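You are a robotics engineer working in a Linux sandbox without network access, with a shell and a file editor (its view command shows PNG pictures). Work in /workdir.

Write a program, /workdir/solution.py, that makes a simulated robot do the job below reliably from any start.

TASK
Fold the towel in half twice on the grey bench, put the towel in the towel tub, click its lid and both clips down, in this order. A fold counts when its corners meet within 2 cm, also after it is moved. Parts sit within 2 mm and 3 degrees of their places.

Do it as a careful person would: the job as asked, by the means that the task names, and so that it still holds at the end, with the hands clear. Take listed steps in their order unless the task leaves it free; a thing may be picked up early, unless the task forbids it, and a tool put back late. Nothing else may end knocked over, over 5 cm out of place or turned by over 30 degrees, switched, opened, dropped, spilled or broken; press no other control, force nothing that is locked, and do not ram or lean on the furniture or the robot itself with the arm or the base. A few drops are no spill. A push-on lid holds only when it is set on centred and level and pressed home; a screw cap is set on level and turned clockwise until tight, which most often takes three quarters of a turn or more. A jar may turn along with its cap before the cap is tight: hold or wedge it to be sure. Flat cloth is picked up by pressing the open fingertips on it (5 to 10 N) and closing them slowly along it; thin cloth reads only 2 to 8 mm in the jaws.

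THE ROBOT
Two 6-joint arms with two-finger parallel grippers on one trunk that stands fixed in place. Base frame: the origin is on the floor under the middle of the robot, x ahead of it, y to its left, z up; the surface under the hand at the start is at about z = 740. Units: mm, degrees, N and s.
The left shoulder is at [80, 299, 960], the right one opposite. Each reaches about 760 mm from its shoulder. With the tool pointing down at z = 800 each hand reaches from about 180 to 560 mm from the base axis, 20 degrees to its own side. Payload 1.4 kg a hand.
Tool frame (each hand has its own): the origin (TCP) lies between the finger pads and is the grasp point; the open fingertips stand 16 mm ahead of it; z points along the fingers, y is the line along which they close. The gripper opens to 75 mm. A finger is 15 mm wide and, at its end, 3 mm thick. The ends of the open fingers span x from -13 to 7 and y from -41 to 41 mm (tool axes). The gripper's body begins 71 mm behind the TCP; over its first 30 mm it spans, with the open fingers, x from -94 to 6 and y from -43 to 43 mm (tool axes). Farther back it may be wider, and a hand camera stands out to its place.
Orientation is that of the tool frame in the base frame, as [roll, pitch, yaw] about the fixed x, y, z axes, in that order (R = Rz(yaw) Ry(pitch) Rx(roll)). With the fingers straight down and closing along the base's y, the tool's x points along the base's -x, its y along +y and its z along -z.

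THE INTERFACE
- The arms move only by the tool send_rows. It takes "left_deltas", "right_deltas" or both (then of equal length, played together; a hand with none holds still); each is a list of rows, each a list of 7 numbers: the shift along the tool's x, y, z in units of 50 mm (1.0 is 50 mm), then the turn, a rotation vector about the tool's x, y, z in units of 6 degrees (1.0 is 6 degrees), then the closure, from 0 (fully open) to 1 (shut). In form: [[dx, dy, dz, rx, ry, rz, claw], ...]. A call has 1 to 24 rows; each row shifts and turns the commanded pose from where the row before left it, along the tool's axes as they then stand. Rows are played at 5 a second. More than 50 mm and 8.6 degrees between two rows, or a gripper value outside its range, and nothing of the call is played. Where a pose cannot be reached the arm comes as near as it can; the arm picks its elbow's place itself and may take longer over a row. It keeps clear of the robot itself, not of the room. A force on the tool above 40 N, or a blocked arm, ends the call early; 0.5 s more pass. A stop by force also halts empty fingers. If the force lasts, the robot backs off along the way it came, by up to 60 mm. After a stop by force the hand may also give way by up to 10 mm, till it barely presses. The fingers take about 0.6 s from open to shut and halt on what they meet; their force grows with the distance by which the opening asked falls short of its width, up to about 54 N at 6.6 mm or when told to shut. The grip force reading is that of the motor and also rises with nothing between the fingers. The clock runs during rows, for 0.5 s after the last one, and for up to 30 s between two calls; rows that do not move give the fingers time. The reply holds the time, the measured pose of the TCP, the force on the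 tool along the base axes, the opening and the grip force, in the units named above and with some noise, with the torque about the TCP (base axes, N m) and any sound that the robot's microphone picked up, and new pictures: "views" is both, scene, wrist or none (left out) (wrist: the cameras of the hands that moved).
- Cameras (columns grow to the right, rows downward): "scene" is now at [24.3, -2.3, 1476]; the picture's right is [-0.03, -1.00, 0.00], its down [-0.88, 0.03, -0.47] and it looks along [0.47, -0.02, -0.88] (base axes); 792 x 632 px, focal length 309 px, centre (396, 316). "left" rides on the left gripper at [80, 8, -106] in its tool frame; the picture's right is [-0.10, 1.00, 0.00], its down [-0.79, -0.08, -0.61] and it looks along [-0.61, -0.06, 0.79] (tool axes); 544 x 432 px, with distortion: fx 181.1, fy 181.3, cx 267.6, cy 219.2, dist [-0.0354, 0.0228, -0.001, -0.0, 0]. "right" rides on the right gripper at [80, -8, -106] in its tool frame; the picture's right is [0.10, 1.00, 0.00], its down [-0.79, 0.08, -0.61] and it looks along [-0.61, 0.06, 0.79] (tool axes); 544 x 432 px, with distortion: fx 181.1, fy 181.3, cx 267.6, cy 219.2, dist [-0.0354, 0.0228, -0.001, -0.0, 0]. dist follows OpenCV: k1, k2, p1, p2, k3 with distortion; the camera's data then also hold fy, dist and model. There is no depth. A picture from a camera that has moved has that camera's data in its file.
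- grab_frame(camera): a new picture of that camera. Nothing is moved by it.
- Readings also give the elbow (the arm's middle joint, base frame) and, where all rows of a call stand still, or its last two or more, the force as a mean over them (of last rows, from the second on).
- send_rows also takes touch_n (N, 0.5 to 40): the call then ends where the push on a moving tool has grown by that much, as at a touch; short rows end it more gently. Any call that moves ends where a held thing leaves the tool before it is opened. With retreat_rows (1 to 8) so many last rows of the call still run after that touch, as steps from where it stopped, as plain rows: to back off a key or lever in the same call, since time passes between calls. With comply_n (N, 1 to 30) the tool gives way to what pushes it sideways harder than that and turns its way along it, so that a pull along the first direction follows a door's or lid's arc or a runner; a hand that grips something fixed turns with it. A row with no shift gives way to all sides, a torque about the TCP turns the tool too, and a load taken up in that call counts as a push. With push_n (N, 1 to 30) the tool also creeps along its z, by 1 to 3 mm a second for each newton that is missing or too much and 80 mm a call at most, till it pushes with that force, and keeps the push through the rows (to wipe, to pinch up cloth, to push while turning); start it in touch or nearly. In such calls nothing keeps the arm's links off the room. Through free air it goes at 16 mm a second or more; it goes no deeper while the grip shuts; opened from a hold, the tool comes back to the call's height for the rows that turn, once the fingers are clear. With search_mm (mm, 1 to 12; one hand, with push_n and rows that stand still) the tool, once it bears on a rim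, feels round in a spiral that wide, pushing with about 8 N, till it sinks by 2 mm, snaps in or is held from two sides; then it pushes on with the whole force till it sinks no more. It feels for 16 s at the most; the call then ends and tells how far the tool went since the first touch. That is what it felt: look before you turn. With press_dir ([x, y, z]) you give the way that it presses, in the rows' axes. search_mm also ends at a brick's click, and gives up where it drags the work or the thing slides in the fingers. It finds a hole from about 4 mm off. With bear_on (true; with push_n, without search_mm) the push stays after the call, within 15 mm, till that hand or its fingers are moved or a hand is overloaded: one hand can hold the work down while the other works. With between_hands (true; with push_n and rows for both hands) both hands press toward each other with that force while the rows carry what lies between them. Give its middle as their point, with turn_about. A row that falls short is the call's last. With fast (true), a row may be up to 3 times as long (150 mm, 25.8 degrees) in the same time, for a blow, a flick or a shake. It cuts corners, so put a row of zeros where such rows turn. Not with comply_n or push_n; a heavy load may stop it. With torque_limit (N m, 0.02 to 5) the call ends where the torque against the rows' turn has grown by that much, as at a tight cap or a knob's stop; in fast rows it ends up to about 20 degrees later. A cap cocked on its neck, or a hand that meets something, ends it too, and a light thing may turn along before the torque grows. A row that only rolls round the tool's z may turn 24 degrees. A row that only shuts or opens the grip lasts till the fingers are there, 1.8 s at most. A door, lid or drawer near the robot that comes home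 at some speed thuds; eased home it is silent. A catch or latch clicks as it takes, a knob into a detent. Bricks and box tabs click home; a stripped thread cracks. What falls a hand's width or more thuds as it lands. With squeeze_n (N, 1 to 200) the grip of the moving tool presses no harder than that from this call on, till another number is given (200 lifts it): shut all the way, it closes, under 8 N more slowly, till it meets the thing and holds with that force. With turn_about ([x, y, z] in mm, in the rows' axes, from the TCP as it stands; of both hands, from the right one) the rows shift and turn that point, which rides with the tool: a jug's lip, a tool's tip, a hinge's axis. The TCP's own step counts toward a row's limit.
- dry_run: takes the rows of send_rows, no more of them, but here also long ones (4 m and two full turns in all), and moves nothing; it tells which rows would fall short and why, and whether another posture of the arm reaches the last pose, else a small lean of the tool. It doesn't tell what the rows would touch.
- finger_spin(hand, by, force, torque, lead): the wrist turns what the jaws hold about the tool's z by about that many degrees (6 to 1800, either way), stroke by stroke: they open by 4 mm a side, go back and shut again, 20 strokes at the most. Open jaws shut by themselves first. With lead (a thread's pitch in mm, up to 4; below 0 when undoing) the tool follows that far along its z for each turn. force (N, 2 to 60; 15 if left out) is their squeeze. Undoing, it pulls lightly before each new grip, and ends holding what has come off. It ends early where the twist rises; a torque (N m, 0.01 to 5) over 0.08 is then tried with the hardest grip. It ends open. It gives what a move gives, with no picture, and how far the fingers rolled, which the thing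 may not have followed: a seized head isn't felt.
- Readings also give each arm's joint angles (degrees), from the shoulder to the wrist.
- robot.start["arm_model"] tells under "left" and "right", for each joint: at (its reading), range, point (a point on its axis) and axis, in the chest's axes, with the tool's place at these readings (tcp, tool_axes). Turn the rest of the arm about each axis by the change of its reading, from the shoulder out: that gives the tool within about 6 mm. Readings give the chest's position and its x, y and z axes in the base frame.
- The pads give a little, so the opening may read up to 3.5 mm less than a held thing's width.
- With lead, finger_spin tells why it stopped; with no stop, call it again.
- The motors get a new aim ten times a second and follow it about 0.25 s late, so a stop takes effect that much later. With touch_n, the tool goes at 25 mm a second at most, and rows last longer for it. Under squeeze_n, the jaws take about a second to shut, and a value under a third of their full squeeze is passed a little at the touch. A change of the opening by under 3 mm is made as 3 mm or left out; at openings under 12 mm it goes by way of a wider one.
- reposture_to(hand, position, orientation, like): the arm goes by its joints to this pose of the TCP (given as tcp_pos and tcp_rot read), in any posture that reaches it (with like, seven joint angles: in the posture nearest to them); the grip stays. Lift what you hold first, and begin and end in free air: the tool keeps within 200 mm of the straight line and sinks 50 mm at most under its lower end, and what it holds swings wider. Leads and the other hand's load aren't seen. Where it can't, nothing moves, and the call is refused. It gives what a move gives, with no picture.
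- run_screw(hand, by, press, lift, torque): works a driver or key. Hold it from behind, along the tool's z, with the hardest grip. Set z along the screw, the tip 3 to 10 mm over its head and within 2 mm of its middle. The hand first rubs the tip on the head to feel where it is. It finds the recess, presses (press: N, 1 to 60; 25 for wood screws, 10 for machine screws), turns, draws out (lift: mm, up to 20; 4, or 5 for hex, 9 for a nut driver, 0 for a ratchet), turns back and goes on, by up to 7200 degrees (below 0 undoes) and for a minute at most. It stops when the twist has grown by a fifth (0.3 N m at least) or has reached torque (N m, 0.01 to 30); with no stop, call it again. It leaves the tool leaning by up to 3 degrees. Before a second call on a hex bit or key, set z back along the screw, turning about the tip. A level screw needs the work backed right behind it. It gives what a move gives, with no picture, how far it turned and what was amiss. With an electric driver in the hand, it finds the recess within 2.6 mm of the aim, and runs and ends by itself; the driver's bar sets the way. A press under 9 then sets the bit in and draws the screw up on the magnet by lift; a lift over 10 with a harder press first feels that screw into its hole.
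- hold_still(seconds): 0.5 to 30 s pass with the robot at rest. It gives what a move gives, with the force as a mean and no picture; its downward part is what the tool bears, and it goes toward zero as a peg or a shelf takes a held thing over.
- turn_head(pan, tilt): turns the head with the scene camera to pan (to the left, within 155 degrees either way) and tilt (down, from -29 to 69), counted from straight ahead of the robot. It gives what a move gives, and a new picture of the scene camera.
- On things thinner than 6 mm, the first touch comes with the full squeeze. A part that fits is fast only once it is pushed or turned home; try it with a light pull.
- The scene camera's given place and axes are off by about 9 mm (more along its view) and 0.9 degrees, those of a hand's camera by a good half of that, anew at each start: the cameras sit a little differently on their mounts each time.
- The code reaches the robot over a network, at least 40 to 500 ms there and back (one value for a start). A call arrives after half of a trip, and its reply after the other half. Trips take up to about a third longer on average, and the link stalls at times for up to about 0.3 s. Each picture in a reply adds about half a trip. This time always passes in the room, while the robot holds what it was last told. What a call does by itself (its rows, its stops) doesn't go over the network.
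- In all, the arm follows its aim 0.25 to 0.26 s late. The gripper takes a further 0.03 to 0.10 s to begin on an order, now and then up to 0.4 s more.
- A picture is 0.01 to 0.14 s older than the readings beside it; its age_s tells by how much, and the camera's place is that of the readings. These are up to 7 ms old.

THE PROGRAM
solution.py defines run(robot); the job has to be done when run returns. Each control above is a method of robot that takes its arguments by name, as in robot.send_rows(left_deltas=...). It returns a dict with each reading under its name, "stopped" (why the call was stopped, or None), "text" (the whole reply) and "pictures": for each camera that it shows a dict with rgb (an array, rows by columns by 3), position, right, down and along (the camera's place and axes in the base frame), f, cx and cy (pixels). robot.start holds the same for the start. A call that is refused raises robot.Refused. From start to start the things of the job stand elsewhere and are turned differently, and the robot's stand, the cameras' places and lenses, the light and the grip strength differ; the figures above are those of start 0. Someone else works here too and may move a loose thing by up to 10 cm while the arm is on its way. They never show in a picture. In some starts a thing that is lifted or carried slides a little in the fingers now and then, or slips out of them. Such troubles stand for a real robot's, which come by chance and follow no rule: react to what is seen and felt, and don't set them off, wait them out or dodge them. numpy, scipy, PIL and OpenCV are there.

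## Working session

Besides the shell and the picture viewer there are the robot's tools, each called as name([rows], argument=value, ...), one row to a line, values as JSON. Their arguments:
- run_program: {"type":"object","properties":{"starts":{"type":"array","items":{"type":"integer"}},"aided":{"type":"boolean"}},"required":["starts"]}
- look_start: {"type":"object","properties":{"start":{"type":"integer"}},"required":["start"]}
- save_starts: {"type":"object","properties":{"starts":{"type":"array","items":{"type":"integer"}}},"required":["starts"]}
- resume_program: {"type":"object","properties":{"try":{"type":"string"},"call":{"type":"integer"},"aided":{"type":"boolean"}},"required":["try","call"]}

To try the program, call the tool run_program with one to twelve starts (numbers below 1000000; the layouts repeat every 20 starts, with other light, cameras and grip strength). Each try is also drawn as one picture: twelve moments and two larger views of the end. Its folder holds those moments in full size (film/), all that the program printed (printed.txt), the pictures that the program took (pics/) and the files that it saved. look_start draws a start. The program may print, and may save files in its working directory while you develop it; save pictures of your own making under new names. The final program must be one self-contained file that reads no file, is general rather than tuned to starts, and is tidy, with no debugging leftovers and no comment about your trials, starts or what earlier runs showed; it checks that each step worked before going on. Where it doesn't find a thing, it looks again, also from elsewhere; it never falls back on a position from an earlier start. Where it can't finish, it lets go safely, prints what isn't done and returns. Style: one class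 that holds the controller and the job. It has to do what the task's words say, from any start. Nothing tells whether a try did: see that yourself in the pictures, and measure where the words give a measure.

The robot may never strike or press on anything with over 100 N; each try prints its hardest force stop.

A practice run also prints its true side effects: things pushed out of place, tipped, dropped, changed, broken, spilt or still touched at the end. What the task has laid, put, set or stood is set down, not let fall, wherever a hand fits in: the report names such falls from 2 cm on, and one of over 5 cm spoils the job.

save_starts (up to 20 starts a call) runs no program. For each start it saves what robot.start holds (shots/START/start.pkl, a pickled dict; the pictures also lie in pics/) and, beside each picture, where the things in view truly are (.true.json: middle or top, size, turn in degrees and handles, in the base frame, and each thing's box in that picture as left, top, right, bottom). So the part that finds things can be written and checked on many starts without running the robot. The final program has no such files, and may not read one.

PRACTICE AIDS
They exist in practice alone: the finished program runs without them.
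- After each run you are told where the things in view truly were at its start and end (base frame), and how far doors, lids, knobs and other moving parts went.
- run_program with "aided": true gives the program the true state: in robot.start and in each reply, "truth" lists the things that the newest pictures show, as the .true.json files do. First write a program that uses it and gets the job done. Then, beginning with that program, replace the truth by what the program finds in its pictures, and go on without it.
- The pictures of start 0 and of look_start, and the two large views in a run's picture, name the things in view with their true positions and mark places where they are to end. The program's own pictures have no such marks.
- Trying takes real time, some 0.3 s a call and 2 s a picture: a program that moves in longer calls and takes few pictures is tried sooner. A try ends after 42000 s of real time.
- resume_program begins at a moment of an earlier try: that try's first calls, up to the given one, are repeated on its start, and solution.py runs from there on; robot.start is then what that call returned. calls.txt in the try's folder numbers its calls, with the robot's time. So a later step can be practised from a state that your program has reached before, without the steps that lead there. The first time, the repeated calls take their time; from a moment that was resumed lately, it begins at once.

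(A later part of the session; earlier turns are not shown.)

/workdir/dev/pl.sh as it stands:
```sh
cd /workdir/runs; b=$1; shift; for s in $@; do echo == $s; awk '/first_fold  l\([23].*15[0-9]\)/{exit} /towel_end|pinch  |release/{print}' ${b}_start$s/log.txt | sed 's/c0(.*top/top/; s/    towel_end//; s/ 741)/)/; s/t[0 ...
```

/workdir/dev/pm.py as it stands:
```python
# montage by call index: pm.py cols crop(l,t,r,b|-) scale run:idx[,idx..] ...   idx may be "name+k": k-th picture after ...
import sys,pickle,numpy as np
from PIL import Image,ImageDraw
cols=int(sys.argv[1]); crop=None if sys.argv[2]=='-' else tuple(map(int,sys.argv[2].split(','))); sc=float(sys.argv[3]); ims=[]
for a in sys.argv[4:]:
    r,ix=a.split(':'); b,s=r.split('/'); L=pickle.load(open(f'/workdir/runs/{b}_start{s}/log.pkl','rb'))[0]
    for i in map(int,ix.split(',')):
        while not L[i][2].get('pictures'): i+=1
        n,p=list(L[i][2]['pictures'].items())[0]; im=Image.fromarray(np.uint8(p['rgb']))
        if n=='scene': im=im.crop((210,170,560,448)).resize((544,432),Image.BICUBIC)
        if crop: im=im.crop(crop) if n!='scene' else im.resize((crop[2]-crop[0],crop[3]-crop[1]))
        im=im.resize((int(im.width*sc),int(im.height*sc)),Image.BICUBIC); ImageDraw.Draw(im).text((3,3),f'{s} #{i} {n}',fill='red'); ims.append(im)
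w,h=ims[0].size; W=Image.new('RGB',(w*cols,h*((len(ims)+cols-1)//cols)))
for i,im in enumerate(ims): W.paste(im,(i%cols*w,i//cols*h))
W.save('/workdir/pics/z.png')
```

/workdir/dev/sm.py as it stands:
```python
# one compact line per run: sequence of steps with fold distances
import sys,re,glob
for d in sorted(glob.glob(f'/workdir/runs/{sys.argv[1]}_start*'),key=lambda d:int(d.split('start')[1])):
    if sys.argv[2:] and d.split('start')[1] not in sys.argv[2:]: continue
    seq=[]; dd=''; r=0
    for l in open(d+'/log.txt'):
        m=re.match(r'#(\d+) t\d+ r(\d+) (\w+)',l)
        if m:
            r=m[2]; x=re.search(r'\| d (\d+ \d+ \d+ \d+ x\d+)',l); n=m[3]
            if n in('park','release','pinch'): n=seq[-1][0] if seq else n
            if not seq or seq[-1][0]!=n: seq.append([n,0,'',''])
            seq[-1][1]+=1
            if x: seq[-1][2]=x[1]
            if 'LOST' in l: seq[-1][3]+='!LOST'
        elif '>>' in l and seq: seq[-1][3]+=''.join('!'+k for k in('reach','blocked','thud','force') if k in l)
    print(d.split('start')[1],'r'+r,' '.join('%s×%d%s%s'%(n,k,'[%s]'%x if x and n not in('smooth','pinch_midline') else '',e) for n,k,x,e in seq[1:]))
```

run_program(starts=[23,27,29,30,34,35,25,28,22,39,33,36], aided=true)

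```text
start 23: the program ran to its end; ended at 266 s after 124 calls; force stops 0; side effects: none; picture: runs/018_start23/film.png
truly, at the start (base frame, mm): towel middle [463.0, -212.0, 742.0], its own corners [[319.0, -388.0, 743.0], [600.0, -389.0, 741.0], [613.0, -38.0, 741.0], [318.0, -35.0, 741.0]], 95% lying open; grey bench top [519.0, 250.0, 740.0], turned -90.0 degrees; towel tub top [652.0, 154.0, 744.0], turned 69.0 degrees; towel tub middle [652.0, 154.0, 769.0], turned 69.0 degrees; blue tub lid middle [389.0, 155.0, 758.0], turned -90.0 degrees; crumpled t-shirt middle [422.0, 445.0, 770.0], its own corners (two of the hem, then the upper outer ends) [[345.0, 465.0, 742.0], [411.0, 416.0, 744.0], [410.0, 359.0, 741.0], [367.0, 534.0, 741.0]], the middle of its top edge [521.0, 420.0, 749.0], 18% lying open; left tub clip middle [389.0, 288.0, 754.0], turned to 99.9 degrees (shut 0.0, open 100.0); right tub clip middle [389.0, 22.0, 754.0], turned to 99.9 degrees (shut 0.0, open 100.0); folded orange t-shirt middle [422.0, 735.0, 771.0], turned -89.0 degrees; folded orange t-shirt middle [431.0, 728.0, 750.0], turned -91.0 degrees
truly, at the end (base frame, mm): grey bench top [519.0, 250.0, 740.0], turned -90.0 degrees; towel tub middle [434.0, 96.0, 769.0], turned 89.0 degrees; blue tub lid middle [434.0, 96.0, 808.0], turned -90.0 degrees; crumpled t-shirt middle [422.0, 445.0, 770.0], its own corners (two of the hem, then the upper outer ends) [[345.0, 465.0, 742.0], [411.0, 416.0, 744.0], [410.0, 359.0, 741.0], [367.0, 534.0, 741.0]], the middle of its top edge [521.0, 420.0, 749.0], 18% lying open; folded orange t-shirt middle [422.0, 735.0, 771.0], turned -89.0 degrees; folded orange t-shirt middle [431.0, 728.0, 750.0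], turned -91.0 degrees; left tub clip middle [435.0, 229.0, 803.0], turned to 99.8 degrees (shut 0.0, open 100.0)
truly, parts that move: left tub clip turns from 0 (shut) to 100 (open) degrees: 99.9 at the start, 99.8 to 99.9 on the way, 99.8 at the end; right tub clip turns from 0 (shut) to 100 (open) degrees: 99.9 at the start, 8 to 99.9 on the way, 8.5 at the end; mailer front wall turns from 90 (shut) to 0 (open) degrees: 0 at the start, 0 to 0 on the way, 0 at the end
Stopped: a clip does not click down. Not done: click both clips down, slide the tub back.

start 27: the program ran to its end; ended at 270 s after 106 calls; force stops 0; side effects: none; picture: runs/018_start27/film.png
truly, at the start (base frame, mm): towel middle [389.0, -155.0, 742.0], its own corners [[247.0, -332.0, 743.0], [527.0, -331.0, 741.0], [538.0, 20.0, 741.0], [243.0, 21.0, 741.0]], 95% lying open; grey bench top [469.0, 300.0, 740.0], turned -90.0 degrees; towel tub top [595.0, 138.0, 744.0], turned -3.0 degrees; towel tub middle [595.0, 138.0, 769.0], turned -3.0 degrees; blue tub lid middle [339.0, 156.0, 758.0], turned -94.0 degrees; right tub clip middle [331.0, 24.0, 754.0], turned to 99.9 degrees (shut 0.0, open 100.0); left tub clip middle [347.0, 289.0, 754.0], turned to 99.9 degrees (shut 0.0, open 100.0); crumpled t-shirt middle [372.0, 495.0, 770.0], its own corners (two of the hem, then the upper outer ends) [[295.0, 515.0, 742.0], [361.0, 466.0, 744.0], [360.0, 409.0, 741.0], [317.0, 584.0, 741.0]], the middle of its top edge [471.0, 470.0, 749.0], 18% lying open
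truly, at the end (base frame, mm): grey bench top [469.0, 300.0, 740.0], turned -90.0 degrees; towel tub middle [581.0, 143.0, 769.0], turned -3.0 degrees; blue tub lid middle [581.0, 143.0, 808.0], turned -3.0 degrees; crumpled t-shirt middle [372.0, 495.0, 770.0], its own corners (two of the hem, then the upper outer ends) [[295.0, 515.0, 742.0], [361.0, 466.0, 744.0], [360.0, 409.0, 741.0], [317.0, 584.0, 741.0]], the middle of its top edge [471.0, 470.0, 749.0], 18% lying open; folded orange t-shirt middle [372.0, 785.0, 771.0], turned -89.0 degrees; folded orange t-shirt middle [381.0, 778.0, 750.0], turned -91.0 degrees
truly, parts that move: right tub clip turns from 0 (shut) to 100 (open) degrees: 99.9 at the start, -0 to 99.9 on the way, -0 at the end; left tub clip turns from 0 (shut) to 100 (open) degrees: 99.9 at the start, -0 to 99.9 on the way, -0 at the end
The towel lies folded in the tub, and the lid and both clips are down.

start 29: the program ran to its end; ended at 287 s after 111 calls; force stops 0; side effects: none; picture: runs/018_start29/film.png
truly, at the start (base frame, mm): towel middle [477.0, -39.0, 742.0], its own corners [[327.0, -210.0, 743.0], [607.0, -221.0, 741.0], [634.0, 129.0, 741.0], [339.0, 143.0, 741.0]], 94% lying open; grey bench top [519.0, 400.0, 740.0], turned -90.0 degrees; towel tub top [657.0, 331.0, 744.0], turned -100.0 degrees; towel tub middle [657.0, 331.0, 769.0], turned -100.0 degrees; blue tub lid middle [384.0, 353.0, 758.0], turned -88.0 degrees; right tub clip middle [388.0, 221.0, 754.0], turned to 99.9 degrees (shut 0.0, open 100.0); left tub clip middle [380.0, 486.0, 754.0], turned to 99.9 degrees (shut 0.0, open 100.0); crumpled t-shirt middle [422.0, 595.0, 770.0], its own corners (two of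 the hem, then the upper outer ends) [[345.0, 615.0, 742.0], [411.0, 566.0, 744.0], [410.0, 509.0, 741.0], [367.0, 684.0, 741.0]], the middle of its top edge [521.0, 570.0, 749.0], 18% lying open
truly, at the end (base frame, mm): grey bench top [519.0, 400.0, 740.0], turned -90.0 degrees; towel tub middle [658.0, 314.0, 769.0], turned -102.0 degrees; blue tub lid middle [658.0, 314.0, 808.0], turned -102.0 degrees; crumpled t-shirt middle [422.0, 595.0, 770.0], its own corners (two of the hem, then the upper outer ends) [[345.0, 615.0, 742.0], [411.0, 566.0, 744.0], [410.0, 509.0, 741.0], [367.0, 684.0, 741.0]], the middle of its top edge [521.0, 570.0, 749.0], 18% lying open; folded orange t-shirt middle [422.0, 885.0, 771.0], turned -89.0 degrees; folded orange t-shirt middle [431.0, 878.0, 750.0], turned -91.0 degrees
truly, parts that move: right tub clip turns from 0 (shut) to 100 (open) degrees: 99.9 at the start, -0 to 99.9 on the way, -0 at the end; left tub clip turns from 0 (shut) to 100 (open) degrees: 99.9 at the start, -0 to 99.9 on the way, -0 at the end; mailer front wall turns from 90 (shut) to 0 (open) degrees: 0 at the start, 0 to 0 on the way, 0 at the end
The towel lies folded in the tub, and the lid and both clips are down.

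start 30: the program ran to its end; ended at 322 s after 145 calls; force stops 0; side effects: none; picture: runs/018_start30/film.png
truly, at the start (base frame, mm): towel middle [401.0, -167.0, 742.0], its own corners [[258.0, -343.0, 743.0], [539.0, -343.0, 741.0], [550.0, 8.0, 741.0], [255.0, 10.0, 741.0]], 93% lying open; grey bench top [469.0, 300.0, 740.0], turned -90.0 degrees; towel tub top [584.0, 193.0, 744.0], turned 93.0 degrees; towel tub middle [584.0, 193.0, 769.0], turned 93.0 degrees; blue tub lid middle [340.0, 162.0, 758.0], turned -87.0 degrees; right tub clip middle [347.0, 30.0, 754.0], turned to 99.9 degrees (shut 0.0, open 100.0); crumpled t-shirt middle [372.0, 495.0, 770.0], its own corners (two of the hem, then the upper outer ends) [[295.0, 515.0, 742.0], [361.0, 466.0, 744.0], [360.0, 409.0, 741.0], [317.0, 584.0, 741.0]], the middle of its top edge [471.0, 470.0, 749.0], 18% lying open; left tub clip middle [334.0, 294.0, 754.0], turned to 99.9 degrees (shut 0.0, open 100.0); folded orange t-shirt middle [372.0, 785.0, 771.0], turned -89.0 degrees; folded orange t-shirt middle [381.0, 778.0, 750.0], turned -91.0 degrees
truly, at the end (base frame, mm): grey bench top [469.0, 300.0, 740.0], turned -90.0 degrees; towel tub middle [567.0, 184.0, 769.0], turned 93.0 degrees; blue tub lid middle [567.0, 184.0, 808.0], turned -87.0 degrees; crumpled t-shirt middle [372.0, 495.0, 770.0], its own corners (two of the hem, then the upper outer ends) [[295.0, 515.0, 742.0], [361.0, 466.0, 744.0], [360.0, 409.0, 741.0], [317.0, 584.0, 741.0]], the middle of its top edge [471.0, 470.0, 749.0], 18% lying open; folded orange t-shirt middle [372.0, 785.0, 771.0], turned -89.0 degrees; folded orange t-shirt middle [381.0, 778.0, 750.0], turned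 -91.0 degrees
truly, parts that move: right tub clip turns from 0 (shut) to 100 (open) degrees: 99.9 at the start, -0 to 99.9 on the way, -0 at the end; left tub clip turns from 0 (shut) to 100 (open) degrees: 99.9 at the start, -0 to 99.9 on the way, -0 at the end
The towel lies folded in the tub, and the lid and both clips are down.

start 34: the program ran to its end; ended at 223 s after 102 calls; force stops 0; side effects: none; picture: runs/018_start34/film.png
truly, at the start (base frame, mm): towel middle [414.0, -149.0, 742.0], its own corners [[266.0, -321.0, 743.0], [546.0, -330.0, 741.0], [569.0, 21.0, 741.0], [274.0, 32.0, 741.0]], 94% lying open; grey bench top [519.0, 300.0, 740.0], turned -90.0 degrees; towel tub top [643.0, 203.0, 744.0], turned -171.0 degrees; towel tub middle [643.0, 203.0, 769.0], turned -171.0 degrees; blue tub lid middle [380.0, 209.0, 758.0], turned -91.0 degrees; right tub clip middle [378.0, 76.0, 754.0], turned to 99.9 degrees (shut 0.0, open 100.0); left tub clip middle [383.0, 341.0, 754.0], turned to 99.9 degrees (shut 0.0, open 100.0); crumpled t-shirt middle [422.0, 495.0, 770.0], its own corners (two of the hem, then the upper outer ends) [[345.0, 515.0, 742.0], [411.0, 466.0, 744.0], [410.0, 409.0, 741.0], [367.0, 584.0, 741.0]], the middle of its top edge [521.0, 470.0, 749.0], 18% lying open
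truly, at the end (base frame, mm): grey bench top [519.0, 300.0, 740.0], turned -90.0 degrees; towel tub middle [635.0, 202.0, 769.0], turned -172.0 degrees; blue tub lid middle [635.0, 202.0, 808.0], turned 9.0 degrees; crumpled t-shirt middle [422.0, 495.0, 770.0], its own corners (two of the hem, then the upper outer ends) [[345.0, 515.0, 742.0], [411.0, 466.0, 744.0], [410.0, 409.0, 741.0], [367.0, 584.0, 741.0]], the middle of its top edge [521.0, 470.0, 749.0], 18% lying open; folded orange t-shirt middle [422.0, 785.0, 771.0], turned -89.0 degrees; folded orange t-shirt middle [431.0, 778.0, 750.0], turned -91.0 degrees
truly, parts that move: right tub clip turns from 0 (shut) to 100 (open) degrees: 99.9 at the start, -0 to 99.9 on the way, -0 at the end; left tub clip turns from 0 (shut) to 100 (open) degrees: 99.9 at the start, -0 to 99.9 on the way, -0 at the end; mailer right front ear turns from 90 (shut) to 0 (open) degrees: -0 at the start, -0 to -0 on the way, -0 at the end; mailer front wall turns from 90 (shut) to 0 (open) degrees: 0 at the start, 0 to 0 on the way, 0 at the end
The towel lies folded in the tub, and the lid and both clips are down.

start 35: the program ran to its end; ended at 67 s after 27 calls; force stops 0; side effects: none; picture: runs/018_start35/film.png
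truly, at the start (base frame, mm): towel middle [518.0, -155.0, 742.0], its own corners [[375.0, -332.0, 743.0], [656.0, -332.0, 741.0], [667.0, 20.0, 741.0], [372.0, 21.0, 741.0]], 94% lying open; grey bench top [569.0, 300.0, 740.0], turned -90.0 degrees; towel tub top [696.0, 251.0, 744.0], turned 6.0 degrees; towel tub middle [696.0, 251.0, 769.0], turned 6.0 degrees; blue tub lid middle [429.0, 185.0, 758.0], turned -84.0 degrees; left tub clip middle [416.0, 316.0, 754.0], turned to 99.9 degrees (shut 0.0, open 100.0); right tub clip middle [442.0, 53.0, 754.0], turned to 99.9 degrees (shut 0.0, open 100.0); crumpled t-shirt middle [472.0, 495.0, 770.0], its own corners (two of the hem, then the upper outer ends) [[395.0, 515.0, 742.0], [461.0, 466.0, 744.0], [460.0, 409.0, 741.0], [417.0, 584.0, 741.0]], the middle of its top edge [571.0, 470.0, 749.0], 18% lying open
truly, at the end (base frame, mm): towel middle [496.0, -165.0, 742.0], its own corners [[362.0, -349.0, 744.0], [636.0, -339.0, 741.0], [638.0, 14.0, 741.0], [344.0, 8.0, 741.0]], 96% lying open; grey bench top [569.0, 300.0, 740.0], turned -90.0 degrees; towel tub top [696.0, 251.0, 744.0], turned 6.0 degrees; towel tub middle [696.0, 251.0, 769.0], turned 6.0 degrees; blue tub lid middle [429.0, 185.0, 758.0], turned -84.0 degrees; crumpled t-shirt middle [472.0, 495.0, 770.0], its own corners (two of the hem, then the upper outer ends) [[395.0, 515.0, 742.0], [461.0, 466.0, 744.0], [460.0, 409.0, 741.0], [417.0, 584.0, 741.0]], the middle of its top edge [571.0, 470.0, 749.0], 18% lying open; left tub clip middle [416.0, 316.0, 754.0], turned to 99.9 degrees (shut 0.0, open 100.0); folded orange t-shirt middle [472.0, 785.0, 771.0], turned -89.0 degrees; folded orange t-shirt middle [481.0, 778.0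, 750.0], turned -91.0 degrees
truly, parts that move: left tub clip turns from 0 (shut) to 100 (open) degrees: 99.9 at the start, 99.9 to 99.9 on the way, 99.9 at the end; right tub clip turns from 0 (shut) to 100 (open) degrees: 99.9 at the start, 99.9 to 99.9 on the way, 99.9 at the end
Stopped: the left hand cannot reach [554. -25. 791.]. Not done: fold the towel once, fold it again, put it in the tub, click the lid on, click both clips down, slide the tub back.

start 25: the program ran to its end; ended at 258 s after 116 calls; force stops 0; side effects: none; picture: runs/018_start25/film.png
truly, at the start (base frame, mm): towel middle [407.0, -41.0, 742.0], its own corners [[253.0, -208.0, 743.0], [532.0, -227.0, 741.0], [568.0, 123.0, 741.0], [273.0, 145.0, 741.0]], 94% lying open; grey bench top [519.0, 400.0, 740.0], turned -90.0 degrees; towel tub top [672.0, 378.0, 744.0], turned -8.0 degrees; towel tub middle [672.0, 378.0, 769.0], turned -8.0 degrees; blue tub lid middle [380.0, 329.0, 758.0], turned -95.0 degrees; right tub clip middle [369.0, 197.0, 754.0], turned to 99.9 degrees (shut 0.0, open 100.0); left tub clip middle [391.0, 461.0, 754.0], turned to 99.9 degrees (shut 0.0, open 100.0); crumpled t-shirt middle [422.0, 595.0, 770.0], its own corners (two of the hem, then the upper outer ends) [[345.0, 615.0, 742.0], [411.0, 566.0, 744.0], [410.0, 509.0, 741.0], [367.0, 684.0, 741.0]], the middle of its top edge [521.0, 570.0, 749.0], 18% lying open
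truly, at the end (base frame, mm): grey bench top [519.0, 400.0, 740.0], turned -90.0 degrees; towel tub middle [668.0, 373.0, 769.0], turned -8.0 degrees; blue tub lid middle [668.0, 373.0, 808.0], turned -8.0 degrees; crumpled t-shirt middle [422.0, 595.0, 770.0], its own corners (two of the hem, then the upper outer ends) [[345.0, 615.0, 742.0], [411.0, 566.0, 744.0], [410.0, 509.0, 741.0], [367.0, 684.0, 741.0]], the middle of its top edge [521.0, 570.0, 749.0], 18% lying open; left tub clip middle [549.0, 391.0, 785.0], turned to -0.0 degrees (shut 0.0, open 100.0); folded orange t-shirt middle [422.0, 885.0, 771.0], turned -89.0 degrees; folded orange t-shirt middle [431.0, 878.0, 750.0], turned -91.0 degrees
truly, parts that move: right tub clip turns from 0 (shut) to 100 (open) degrees: 99.9 at the start, -0 to 99.9 on the way, -0 at the end; left tub clip turns from 0 (shut) to 100 (open) degrees: 99.9 at the start, -0 to 99.9 on the way, -0 at the end; mailer right front ear turns from 90 (shut) to 0 (open) degrees: -0 at the start, -0 to -0 on the way, -0 at the end; mailer front wall turns from 90 (shut) to 0 (open) degrees: 0 at the start, 0 to 0 on the way, 0 at the end
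The towel lies folded in the tub, and the lid and both clips are down.

start 28: the program ran to its end; ended at 245 s after 108 calls; force stops 0; side effects: none; picture: runs/018_start28/film.png
truly, at the start (base frame, mm): towel middle [413.0, -111.0, 742.0], its own corners [[268.0, -286.0, 743.0], [549.0, -289.0, 741.0], [564.0, 62.0, 741.0], [269.0, 67.0, 741.0]], 94% lying open; grey bench top [469.0, 300.0, 740.0], turned -90.0 degrees; towel tub top [602.0, 266.0, 744.0], turned -3.0 degrees; towel tub middle [602.0, 266.0, 769.0], turned -3.0 degrees; blue tub lid middle [335.0, 210.0, 758.0], turned -97.0 degrees; right tub clip middle [319.0, 79.0, 754.0], turned to 99.9 degrees (shut 0.0, open 100.0); crumpled t-shirt middle [372.0, 495.0, 770.0], its own corners (two of the hem, then the upper outer ends) [[295.0, 515.0, 742.0], [361.0, 466.0, 744.0], [360.0, 409.0, 741.0], [317.0, 584.0, 741.0]], the middle of its top edge [471.0, 470.0, 749.0], 18% lying open; left tub clip middle [351.0, 342.0, 754.0], turned to 99.9 degrees (shut 0.0, open 100.0); folded orange t-shirt middle [372.0, 785.0, 771.0], turned -89.0 degrees; folded orange t-shirt middle [381.0, 778.0, 750.0], turned -91.0 degrees
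truly, at the end (base frame, mm): grey bench top [469.0, 300.0, 740.0], turned -90.0 degrees; towel tub middle [592.0, 263.0, 769.0], turned -3.0 degrees; blue tub lid middle [592.0, 263.0, 808.0], turned -3.0 degrees; crumpled t-shirt middle [372.0, 495.0, 770.0], its own corners (two of the hem, then the upper outer ends) [[295.0, 515.0, 742.0], [361.0, 466.0, 744.0], [360.0, 409.0, 741.0], [317.0, 584.0, 741.0]], the middle of its top edge [471.0, 470.0, 749.0], 18% lying open; folded orange t-shirt middle [372.0, 785.0, 771.0], turned -89.0 degrees; folded orange t-shirt middle [381.0, 778.0, 750.0], turned -91.0 degrees; left tub clip middle [472.0, 270.0, 785.0], turned to -0.0 degrees (shut 0.0, open 100.0)
truly, parts that move: right tub clip turns from 0 (shut) to 100 (open) degrees: 99.9 at the start, -0 to 99.9 on the way, -0 at the end; left tub clip turns from 0 (shut) to 100 (open) degrees: 99.9 at the start, -0 to 99.9 on the way, -0 at the end
The towel lies folded in the tub, and the lid and both clips are down.

start 22: the program ran to its end; ended at 281 s after 118 calls; force stops 0; side effects: none; picture: runs/018_start22/film.png
truly, at the start (base frame, mm): towel middle [339.0, -205.0, 742.0], its own corners [[197.0, -382.0, 743.0], [477.0, -381.0, 741.0], [488.0, -30.0, 741.0], [193.0, -29.0, 741.0]], 95% lying open; grey bench top [419.0, 250.0, 740.0], turned -90.0 degrees; towel tub top [569.0, 120.0, 744.0], turned 92.0 degrees; towel tub middle [569.0, 120.0, 769.0], turned 92.0 degrees; blue tub lid middle [284.0, 181.0, 758.0], turned -87.0 degrees; crumpled t-shirt middle [322.0, 445.0, 770.0], its own corners (two of the hem, then the upper outer ends) [[245.0, 465.0, 742.0], [311.0, 416.0, 744.0], [310.0, 359.0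, 741.0], [267.0, 534.0, 741.0]], the middle of its top edge [421.0, 420.0, 749.0], 18% lying open; right tub clip middle [290.0, 49.0, 754.0], turned to 99.9 degrees (shut 0.0, open 100.0); left tub clip middle [278.0, 313.0, 754.0], turned to 99.9 degrees (shut 0.0, open 100.0); folded orange t-shirt middle [322.0, 735.0, 771.0], turned -89.0 degrees; folded orange t-shirt middle [331.0, 728.0, 750.0], turned -91.0 degrees
truly, at the end (base frame, mm): grey bench top [419.0, 250.0, 740.0], turned -90.0 degrees; towel tub middle [558.0, 107.0, 769.0], turned 92.0 degrees; blue tub lid middle [558.0, 107.0, 808.0], turned -88.0 degrees; crumpled t-shirt middle [322.0, 445.0, 770.0], its own corners (two of the hem, then the upper outer ends) [[245.0, 465.0, 742.0], [311.0, 416.0, 744.0], [310.0, 359.0, 741.0], [267.0, 534.0, 741.0]], the middle of its top edge [421.0, 420.0, 749.0], 18% lying open; folded orange t-shirt middle [322.0, 735.0, 771.0], turned -89.0 degrees; folded orange t-shirt middle [331.0, 728.0, 750.0], turned -91.0 degrees
truly, parts that move: right tub clip turns from 0 (shut) to 100 (open) degrees: 99.9 at the start, -0 to 99.9 on the way, -0 at the end; left tub clip turns from 0 (shut) to 100 (open) degrees: 99.9 at the start, 0 to 99.9 on the way, -0 at the end
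The towel lies folded in the tub, and the lid and both clips are down.

start 39: the program ran to its end; ended at 301 s after 142 calls; force stops 0; side effects: none; picture: runs/018_start39/film.png
truly, at the start (base frame, mm): towel middle [370.0, -190.0, 742.0], its own corners [[233.0, -372.0, 743.0], [513.0, -362.0, 741.0], [513.0, -11.0, 741.0], [218.0, -19.0, 741.0]], 94% lying open; grey bench top [469.0, 250.0, 740.0], turned -90.0 degrees; towel tub top [620.0, 154.0, 744.0], turned -92.0 degrees; towel tub middle [620.0, 154.0, 769.0], turned -92.0 degrees; blue tub lid middle [355.0, 149.0, 758.0], turned -92.0 degrees; crumpled t-shirt middle [372.0, 445.0, 770.0], its own corners (two of the hem, then the upper outer ends) [[295.0, 465.0, 742.0], [361.0, 416.0, 744.0], [360.0, 359.0, 741.0], [317.0, 534.0, 741.0]], the middle of its top edge [471.0, 420.0, 749.0], 18% lying open; right tub clip middle [351.0, 17.0, 754.0], turned to 99.9 degrees (shut 0.0, open 100.0); left tub clip middle [359.0, 282.0, 754.0], turned to 99.9 degrees (shut 0.0, open 100.0); folded orange t-shirt middle [372.0, 735.0, 771.0], turned -89.0 degrees; folded orange t-shirt middle [381.0, 728.0, 750.0], turned -91.0 degrees
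truly, at the end (base frame, mm): grey bench top [469.0, 250.0, 740.0], turned -90.0 degrees; towel tub middle [609.0, 147.0, 769.0], turned -92.0 degrees; blue tub lid middle [609.0, 147.0, 808.0], turned -92.0 degrees; crumpled t-shirt middle [372.0, 445.0, 770.0], its own corners (two of the hem, then the upper outer ends) [[295.0, 465.0, 742.0], [361.0, 416.0, 744.0], [360.0, 359.0, 741.0], [317.0, 534.0, 741.0]], the middle of its top edge [471.0, 420.0, 749.0], 18% lying open; folded orange t-shirt middle [372.0, 735.0, 771.0], turned -89.0 degrees; folded orange t-shirt middle [381.0, 728.0, 750.0], turned -91.0 degrees
truly, parts that move: right tub clip turns from 0 (shut) to 100 (open) degrees: 99.9 at the start, -0 to 99.9 on the way, -0 at the end; left tub clip turns from 0 (shut) to 100 (open) degrees: 99.9 at the start, -0 to 99.9 on the way, -0 at the end
The towel lies folded in the tub, and the lid and both clips are down.

start 33: the program ran to its end; ended at 241 s after 113 calls; force stops 0; side effects: none; picture: runs/018_start33/film.png
truly, at the start (base frame, mm): towel middle [405.0, -31.0, 742.0], its own corners [[252.0, -199.0, 743.0], [532.0, -215.0, 741.0], [564.0, 135.0, 741.0], [270.0, 153.0, 741.0]], 94% lying open; grey bench top [519.0, 400.0, 740.0], turned -90.0 degrees; towel tub top [643.0, 328.0, 744.0], turned -7.0 degrees; towel tub middle [643.0, 328.0, 769.0], turned -7.0 degrees; blue tub lid middle [387.0, 296.0, 758.0], turned -92.0 degrees; left tub clip middle [392.0, 428.0, 754.0], turned to 99.9 degrees (shut 0.0, open 100.0); right tub clip middle [382.0, 163.0, 754.0], turned to 99.9 degrees (shut 0.0, open 100.0); crumpled t-shirt middle [422.0, 595.0, 770.0], its own corners (two of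 the hem, then the upper outer ends) [[345.0, 615.0, 742.0], [411.0, 566.0, 744.0], [410.0, 509.0, 741.0], [367.0, 684.0, 741.0]], the middle of its top edge [521.0, 570.0, 749.0], 18% lying open
truly, at the end (base frame, mm): grey bench top [519.0, 400.0, 740.0], turned -90.0 degrees; towel tub top [632.0, 329.0, 744.0], turned -8.0 degrees; towel tub middle [632.0, 329.0, 769.0], turned -8.0 degrees; blue tub lid middle [632.0, 329.0, 808.0], turned -7.0 degrees; crumpled t-shirt middle [422.0, 595.0, 770.0], its own corners (two of the hem, then the upper outer ends) [[345.0, 615.0, 742.0], [411.0, 566.0, 744.0], [410.0, 509.0, 741.0], [367.0, 684.0, 741.0]], the middle of its top edge [521.0, 570.0, 749.0], 18% lying open; left tub clip middle [513.0, 345.0, 785.0], turned to -0.0 degrees (shut 0.0, open 100.0); folded orange t-shirt middle [422.0, 885.0, 771.0], turned -89.0 degrees; folded orange t-shirt middle [431.0, 878.0, 750.0], turned -91.0 degrees
truly, parts that move: left tub clip turns from 0 (shut) to 100 (open) degrees: 99.9 at the start, -0 to 99.9 on the way, -0 at the end; right tub clip turns from 0 (shut) to 100 (open) degrees: 99.9 at the start, -0 to 99.9 on the way, -0 at the end; mailer front wall turns from 90 (shut) to 0 (open) degrees: 0 at the start, 0 to 0 on the way, 0 at the end
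The towel lies folded in the tub, and the lid and both clips are down.

start 36: the program ran to its end; ended at 227 s after 104 calls; force stops 0; side effects: none; picture: runs/018_start36/film.png
truly, at the start (base frame, mm): towel middle [395.0, -116.0, 742.0], its own corners [[253.0, -294.0, 743.0], [534.0, -292.0, 741.0], [543.0, 59.0, 741.0], [248.0, 59.0, 741.0]], 93% lying open; grey bench top [469.0, 350.0, 740.0], turned -90.0 degrees; towel tub top [600.0, 267.0, 744.0], turned -85.0 degrees; towel tub middle [600.0, 267.0, 769.0], turned -85.0 degrees; blue tub lid middle [336.0, 231.0, 758.0], turned 84.0 degrees; left tub clip middle [322.0, 99.0, 754.0], turned to 99.8 degrees (shut 0.0, open 100.0); right tub clip middle [350.0, 363.0, 754.0], turned to 99.8 degrees (shut 0.0, open 100.0); crumpled t-shirt middle [372.0, 545.0, 770.0], its own corners (two of the hem, then the upper outer ends) [[295.0, 565.0, 742.0], [361.0, 516.0, 744.0], [360.0, 459.0, 741.0], [317.0, 634.0, 741.0]], the middle of its top edge [471.0, 520.0, 749.0], 18% lying open
truly, at the end (base frame, mm): grey bench top [469.0, 350.0, 740.0], turned -90.0 degrees; towel tub top [587.0, 265.0, 744.0], turned -85.0 degrees; towel tub middle [587.0, 265.0, 769.0], turned -85.0 degrees; blue tub lid middle [587.0, 265.0, 808.0], turned 95.0 degrees; crumpled t-shirt middle [372.0, 545.0, 770.0], its own corners (two of the hem, then the upper outer ends) [[295.0, 565.0, 742.0], [361.0, 516.0, 744.0], [360.0, 459.0, 741.0], [317.0, 634.0, 741.0]], the middle of its top edge [471.0, 520.0, 749.0], 18% lying open; folded orange t-shirt middle [372.0, 835.0, 771.0], turned -89.0 degrees; folded orange t-shirt middle [381.0, 828.0, 750.0], turned -91.0 degrees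; right tub clip middle [575.0, 385.0, 785.0], turned to -0.0 degrees (shut 0.0, open 100.0)
truly, parts that move: left tub clip turns from 0 (shut) to 100 (open) degrees: 99.8 at the start, -0 to 99.8 on the way, -0 at the end; right tub clip turns from 0 (shut) to 100 (open) degrees: 99.8 at the start, -0 to 99.8 on the way, -0 at the end
The towel lies folded in the tub, and the lid and both clips are down.
```

```bash
cd /workdir/dev && cp core.py core_018.py && cp job.py job_018.py && sed -i "s/if n in('park','release','pinch')/if n in('park','release','hover')/; s/n not in('smooth','pinch_midline')/n in('first_fold','second_fold','see_packet','take_packet','lay_packet')/" sm.py && python3 sm.py 018; for s in 22 23 25 27 28 29 30 33 34 35 36 39; do echo -n "$s: "; grep -E "halves|pinch_hem \(" ../runs/018_start$s/log.txt | sed 's/halves//;s/left/l/;s/right/r/;s/pinch_hem ((([^)]*)/HEM/' | tr -d '\n()' | sed 's/  */ /g'; echo; done
```

```text
22 r2242 smooth×3 press×1 pinch×1 first_fold×3[6 6 356 357 x359] second_fold×1 pinch_hem×1 press×1 pinch×1 second_fold×3[4 9 15 15 x16] see_packet×1 slide_packet×2 see_packet×1 slide_packet×2 see_packet×2 take_tub×2 take_packet×4[5 10 18 27 x25] fetch_tub×3 lay_packet×4[4 4 6 7 x9] take_handle×2 set_lid×3!LOST take_handle×2 set_lid×7 slide_tub×2 close_clip×11 take_handle×2 slide_tub×3
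23 r2052 smooth×3 press×2 pinch×1 first_fold×3[8 5 357 356 x360] second_fold×1 pinch_hem×1 press×1 pinch×1 second_fold×3[7 14 3 17 x16] see_packet×1 slide_packet×2 see_packet×1 slide_packet×2 see_packet×2 take_tub×6 take_packet×4[9 7 6 18 x14] fetch_tub×3 lay_packet×4[5 4 3 7 x7] take_handle×2 set_lid×6 slide_tub×2 close_clip×25
25 r2036 smooth×3 press×1 pinch×1 first_fold×3[8 5 357 357 x359] second_fold×1 pinch_hem×1 press×1 pinch×1 second_fold×3[7 7 3 9 x9] see_packet×1 slide_packet×2 see_packet×2 take_tub×2 take_packet×4[9 3 15 24 x23] fetch_tub×3 lay_packet×4[7 3 2 6 x6] take_handle×2 set_lid×3!LOST take_handle×2 set_lid×7 slide_tub×2 close_clip×12 take_handle×2 slide_tub×3
27 r2201 smooth×3 press×1 pinch×1 first_fold×3[5 7 356 358 x359] second_fold×1 pinch_hem×1 press×1 pinch×1 second_fold×3[5 17 5 24 x21] see_packet×1 slide_packet×2 see_packet×2 take_tub×2 take_packet×4[9 6 5 14 x14] fetch_tub×3 lay_packet×4[6 3 6 11 x11] take_handle×2 set_lid×6 slide_tub×2 close_clip×12 take_handle×2 slide_tub×3
28 r1958 smooth×3 press×1 pinch×1 first_fold×3[7 5 357 356 x359] second_fold×1 pinch_hem×1 press×1 pinch×1 second_fold×3[7 8 6 9 x10] see_packet×2 take_tub×2 take_packet×4[8 5 13 20 x18] fetch_tub×3 lay_packet×4[5 4 12 11 x13] take_handle×6 set_lid×7 slide_tub×2 close_clip×11 take_handle×2 slide_tub×3
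29 r2150 smooth×3 press×2 pinch×1 first_fold×3[9 10 356 357 x363] second_fold×1 pinch_hem×1 press×1 pinch×1 second_fold×3[8 11 10 18 x19] see_packet×2 take_tub×6 take_packet×4[11 21 9 32 x24] fetch_tub×3 lay_packet×4[6 8 5 8 x11] take_handle×2 set_lid×6 slide_tub×2 close_clip×12 take_handle×2 slide_tub×3
30 r2120 smooth×6!reach!reach!reach!reach!reach!reach!reach!reach!reach!reach!reach!reach!reach!reach!reach!reach!reach!reach!reach!reach!reach!reach!reach!reach!reach!reach press×2 pinch×1 first_fold×3[9 6 356 357 x358] second_fold×1 pinch_hem×1 press×1 pinch×1 second_fold×3[8 10 15 16 x16] see_packet×2 take_tub×2 take_packet×4[216 7 19 228 x231] fetch_tub×3 lay_packet×4[93 4 16 104 x106] take_handle×2 set_lid×6 slide_tub×2 close_clip×12 take_handle×2 slide_tub×3
33 r1966 smooth×3 press×3 pinch×1 first_fold×3[5 4 356 357 x358] second_fold×1 pinch_hem×1 press×1 pinch×1 second_fold×3[5 10 8 14 x13] see_packet×2 take_tub×6 take_packet×4[7 7 19 28 x25] fetch_tub×3 lay_packet×4[5 4 8 10 x10] take_handle×2 set_lid×7 slide_tub×2 close_clip×11 take_handle×2 slide_tub×3
34 r1962 smooth×3 press×1 pinch×1 first_fold×3[6 7 356 358 x360] second_fold×1 pinch_hem×1 press×1 pinch×1 second_fold×3[5 12 2 15 x12] see_packet×2 take_tub×2 take_packet×4[9 7 18 31 x26] fetch_tub×3 lay_packet×4[4 2 13 15 x15] take_handle×2 set_lid×6 slide_tub×2 close_clip×12 take_handle×2 slide_tub×3
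35 r878 smooth×3 press×3 pinch×4 give_up×3
36 r1918 smooth×3 press×1 pinch×1 first_fold×3[6 5 357 358 x360] second_fold×1 pinch_hem×1 press×1 pinch×1 second_fold×3[4 9 6 13 x10] see_packet×1 slide_packet×2 see_packet×2 take_tub×2 take_packet×4[5 20 13 35 x31] fetch_tub×3 lay_packet×4[4 5 3 7 x7] take_handle×2 set_lid×6 slide_tub×2 close_clip×11 take_handle×2 slide_tub×3
39 r2309 smooth×3!reach!reach press×1 pinch×1 first_fold×3[7 6 357 356 x361] second_fold×1 pinch_hem×1 press×1 pinch×1 second_fold×3[7 8 6 13 x12] see_packet×1 slide_packet×2 see_packet×1 slide_packet×2 see_packet×2 take_tub×2 take_packet×4[5 13 38 48 x48] fetch_tub×3 lay_packet×4[5 6 3 8 x9] take_handle×2 set_lid×6 slide_tub×2 close_clip×25 take_handle×2 slide_tub×3
22:  l 147 145 39 r 148 147 40 l 130 129 1.9 r 133 129 2.2 HEM 27.3 4.5
23:  l 140 143 40 r 153 146 40 r 148 150 40 l 126 125 1.9 r 134 130 1.9 HEM 30 4.4
25:  l 146 147 39 r 151 147 40 l 130 128 2.1 r 133 131 1.8 HEM 32 4.1
27:  l 147 148 39 r 149 147 40 l 132 127 2.0 r 133 131 2.0 HEM 31 4.3
28:  l 148 144 40 r 149 147 40 l 128 129 2.0 r 133 131 2.0 HEM 28.6 4.8
29:  l 145 148 39 r 153 144 40 r 149 147 40 l 131 129 2.0 r 134 129 2.0 HEM 32 4.4
30:  l 149 142 40 r 149 148 40 l 145 147 40 l 128 129 2.0 r 133 131 2.0 HEM 27.4 4.7
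33:  l 148 143 40 r 149 146 40 l 143 149 40 l 147 145 40 l 128 129 2.0 r 133 131 1.8 HEM 30 4.4
34:  l 145 149 40 r 148 147 39 l 131 127 2.1 r 132 131 1.8 HEM 28.4 4.5
35:  l 122 53 40 r 153 148 40 l 119 81 40 l 98 71 40 l 83 62 2.0 r 133 131 2.0
36:  l 148 146 40 r 149 147 40 l 129 129 2.0 r 134 131 2.0 HEM 28.9 4.6
39:  l 146 146 40 r 150 148 40 l 129 130 2.0 r 133 133 1.9 HEM 28.1 4.4
```

```bash
cd /workdir/dev && cut -c1-170 ../runs/018_start35/log.txt | head -40; grep -B2 -A1 '>>' ../runs/018_start30/log.txt | cut -c1-230 | (head -12; echo; tail -8); grep -B2 -A1 '>>' ../runs/018_start39/log.txt | head -8| cut -c1-230; python3 pm.py 3 - 1.0 018/35:4,9,12,15,17,20
```

```text
#1 t4 r14 park  l(260 560 240) e0 o75.1 r(260 -561 241) e2 o75.1 | d 281 295 353 352 x457 c0(375 -332 743) c3(372 21.0 741) top 764 tub(696 251 769 6.0 0) lid(430 184 750
    refine (scene (lid) 0.82)(455 190 -0.00 0.00 0.00 96)
    refine (scene (tub) 0.67)(720 255 5.9)
    refine (left (lid towel) 0.75)(446 182 -0.00 -0.01 0.01 95)
    refine (right (lid towel) 0.81)(443 181 -0.00 -0.00 0.01 95)
#3 t11 r39 hover  l(529 -28.1 54) e3 o40.1 r(523 -303 54) e3 o40.1 | 
    refine (left (towel) 0.49)
    refine (right (towel) 0.45)
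    see_side (left 294)
    see_side (right 284)
    find_bench_end ((521 -360 740) -1.2)
#6 t16 r62 smooth  r(409 -228 75) e4 o74.8 | 
#7 t21 r115 smooth  r(377 -230 29.0) e3 o74.8 | d 296 294 356 351 x463 c0(337 -335 744) c3(354 21.0 741) top 747
#8 t25 r130 hover  l(528 -27.4 51) e1 o40.1 r(503 -302 53) e2 o39.8 | 
    see_side (left 293)
    see_side (right 299)
#11 t29 r197 press  l(515 -33 5.7) e5 o39.8 r(491 -308 2.5) e3 o39.8 | d 296 292 356 353 x464 c0(337 -335 744) c3(355 21.0 741) top 748
    see_side (left 175)
    halves (left (122 53) 40)
    see_side (right 300)
    halves (right (153 148) 40)
#14 t32 r278 press  l(532 -35 5.8) e5 o39.8 | d 296 293 357 352 x464 c0(337 -335 744) c3(355 22.0 741) top 749
    see_side (left 201)
    halves (left (119 81) 40)
#16 t36 r349 press  l(551 -38 6.4) e6 o40.1 | d 296 294 357 351 x464 c0(337 -335 744) c3(355 22.0 741) top 747
    see_side (left 169)
    halves (left (98 71) 40)
#18 t46 r555 pinch  l(550 -37 5.2) e5 o2.0 r(493 -309 2.6) e2 o2.0 | d 261 261 358 357 x444 c0(358 -338 744) c3(369 20.0 741) top 760
    see_side (left 145)
    halves (left (83 62) 2.0)
    see_side (right 264)
    halves (right (133 131) 2.0)
#21 t50 r634 release  l(549 -36 47) e5 o55.4 | d 258 292 355 357 x452 c0(360 -344 744) c3(346 11.0 741) top 758
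PRINT Stopped: the left hand cannot reach [554. -25. 791.]. Not done: fold the towel once, fold it again, put it in the tub, click the lid on, click both clips down, slid
#22 t52 r691 release  l(549 -35 130) e3 o75.1 | 
#23 t58 r802 park  l(260 561 241) e2 o75.1 | 
#24 t59 r831 give_up  r(493 -309 4.4) e2 o2.0 | 
#25 t62 r864 release  r(491 -309 78) e5 o75.1 | d 274 294 357 353 x456 c0(362 -349 744) c3(344 8.0 741) top 756
#26 t67 r878 park  r(260 -560 241) e1 o75.1 | 
END d 274 294 357 353 x456 c0(362 -349 744) c3(344 8.0 741) top 756 tub(696 251 769 6.0 0) lid(430 184 750 -84 0) clips 100 100
    see_side (right 280)
    find_bench_end ((401 -356 740) -0.25)
   >> 6 ['right hand out of reach: row 6 (row 6: the arm would meet the other arm; short by 8.0 mm and 6.0 degrees)']
   >> 7 ['right hand out of reach: row 1 (row 1: the arm would meet the other arm; short by 13.0 mm and 9.0 degrees)']
   >> 8 ['right hand out of reach: row 1 (row 1: the arm would meet the other arm; short by 13.0 mm and 9.0 degrees)']
   >> 9 ['right hand out of reach: row 1 (row 1: the arm would meet the other arm; short by 13.0 mm and 8.0 degrees)']
   >> 10 ['right hand out of reach: row 1 (row 1: the arm would meet the other arm; short by 12.0 mm and 8.0 degrees)']
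   >> 11 ['right hand out of reach: row 1 (row 1: the arm would meet the other arm; short by 12.0 mm and 8.0 degrees)']
   >> 12 ['right hand out of reach: row 1 (row 1: the arm would meet the other arm; short by 13.0 mm and 9.0 degrees)']
   >> 13 ['right hand out of reach: row 1 (row 1: the arm would meet the other arm; short by 12.0 mm and 9.0 degrees)']
   >> 14 ['right hand out of reach: row 1 (row 1: the arm would meet the other arm; short by 13.0 mm and 9.0 degrees)']
   >> 15 ['right hand out of reach: row 1 (row 1: the arm would meet the other arm; short by 13.0 mm and 9.0 degrees)']

#125 t274 r1943 close_clip  l(400 -4.4 50) e5 o44.9 | d 93 5 17 104 x107 c0(330 36 746) c3(338 21.0 746) top 770 lid-tub(-0.50 0.00 0.50 0.00 0) clips 100 4
   >> 126 ['heard: click']
#126 t275 r1951 close_clip  l(401 -6.4 52) e4 o38.2 | d 93 4 17 105 x107 c0(330 37 746) c3(338 22.0 746) top 770 tub(399 106 769 89 0) lid-tub(-0.50 0.00 0.50 0.00 0) clips 100 -0
--
#131 t291 r2005 close_clip  l(404 216 48) e5 o51.1 | d 93 4 17 105 x107 c0(330 43 746) c3(338 28.0 746) top 770 lid-tub(-0.50 0.00 0.50 0.00 0) clips 7 -0
#132 t292 r2012 close_clip  l(404 216 49) e5 o46.0 | lid-tub(-0.50 0.00 0.50 0.00 0) clips 2 -0
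   >> 133 ['heard: click']
#133 t294 r2021 close_clip  l(405 217 50) e4 o39.4 | d 92 4 17 104 x106 c0(330 42 746) c3(338 27.0 746) top 770 tub(399 111 769 89 0) lid-tub(0.50 0.00 0.50 0.00 0) clips -0 -0
    see_side (right 281)
    find_bench_end ((374 -405 740) -0.50)
   >> 6 ['right hand out of reach: row 6 (row 6: the arm would meet the other arm; short by 8.0 mm and 5.0 degrees)']
   >> 7 ['right hand out of reach: row 1 (row 1: the arm would meet the other arm; short by 13.0 mm and 9.0 degrees)']
   >> 8 ['right hand out of reach: row 1 (row 1: the arm would meet the other arm; short by 13.0 mm and 9.0 degrees)']
   >> 9 ['right hand out of reach: row 1 (row 1: the arm would meet the other arm; short by 12.0 mm and 9.0 degrees)']
   >> 10 ['right hand out of reach: row 1 (row 1: the arm would meet the other arm; short by 12.0 mm and 9.0 degrees)']
   >> 11 ['right hand out of reach: row 1 (row 1: the arm would meet the other arm; short by 13.0 mm and 9.0 degrees)']
```

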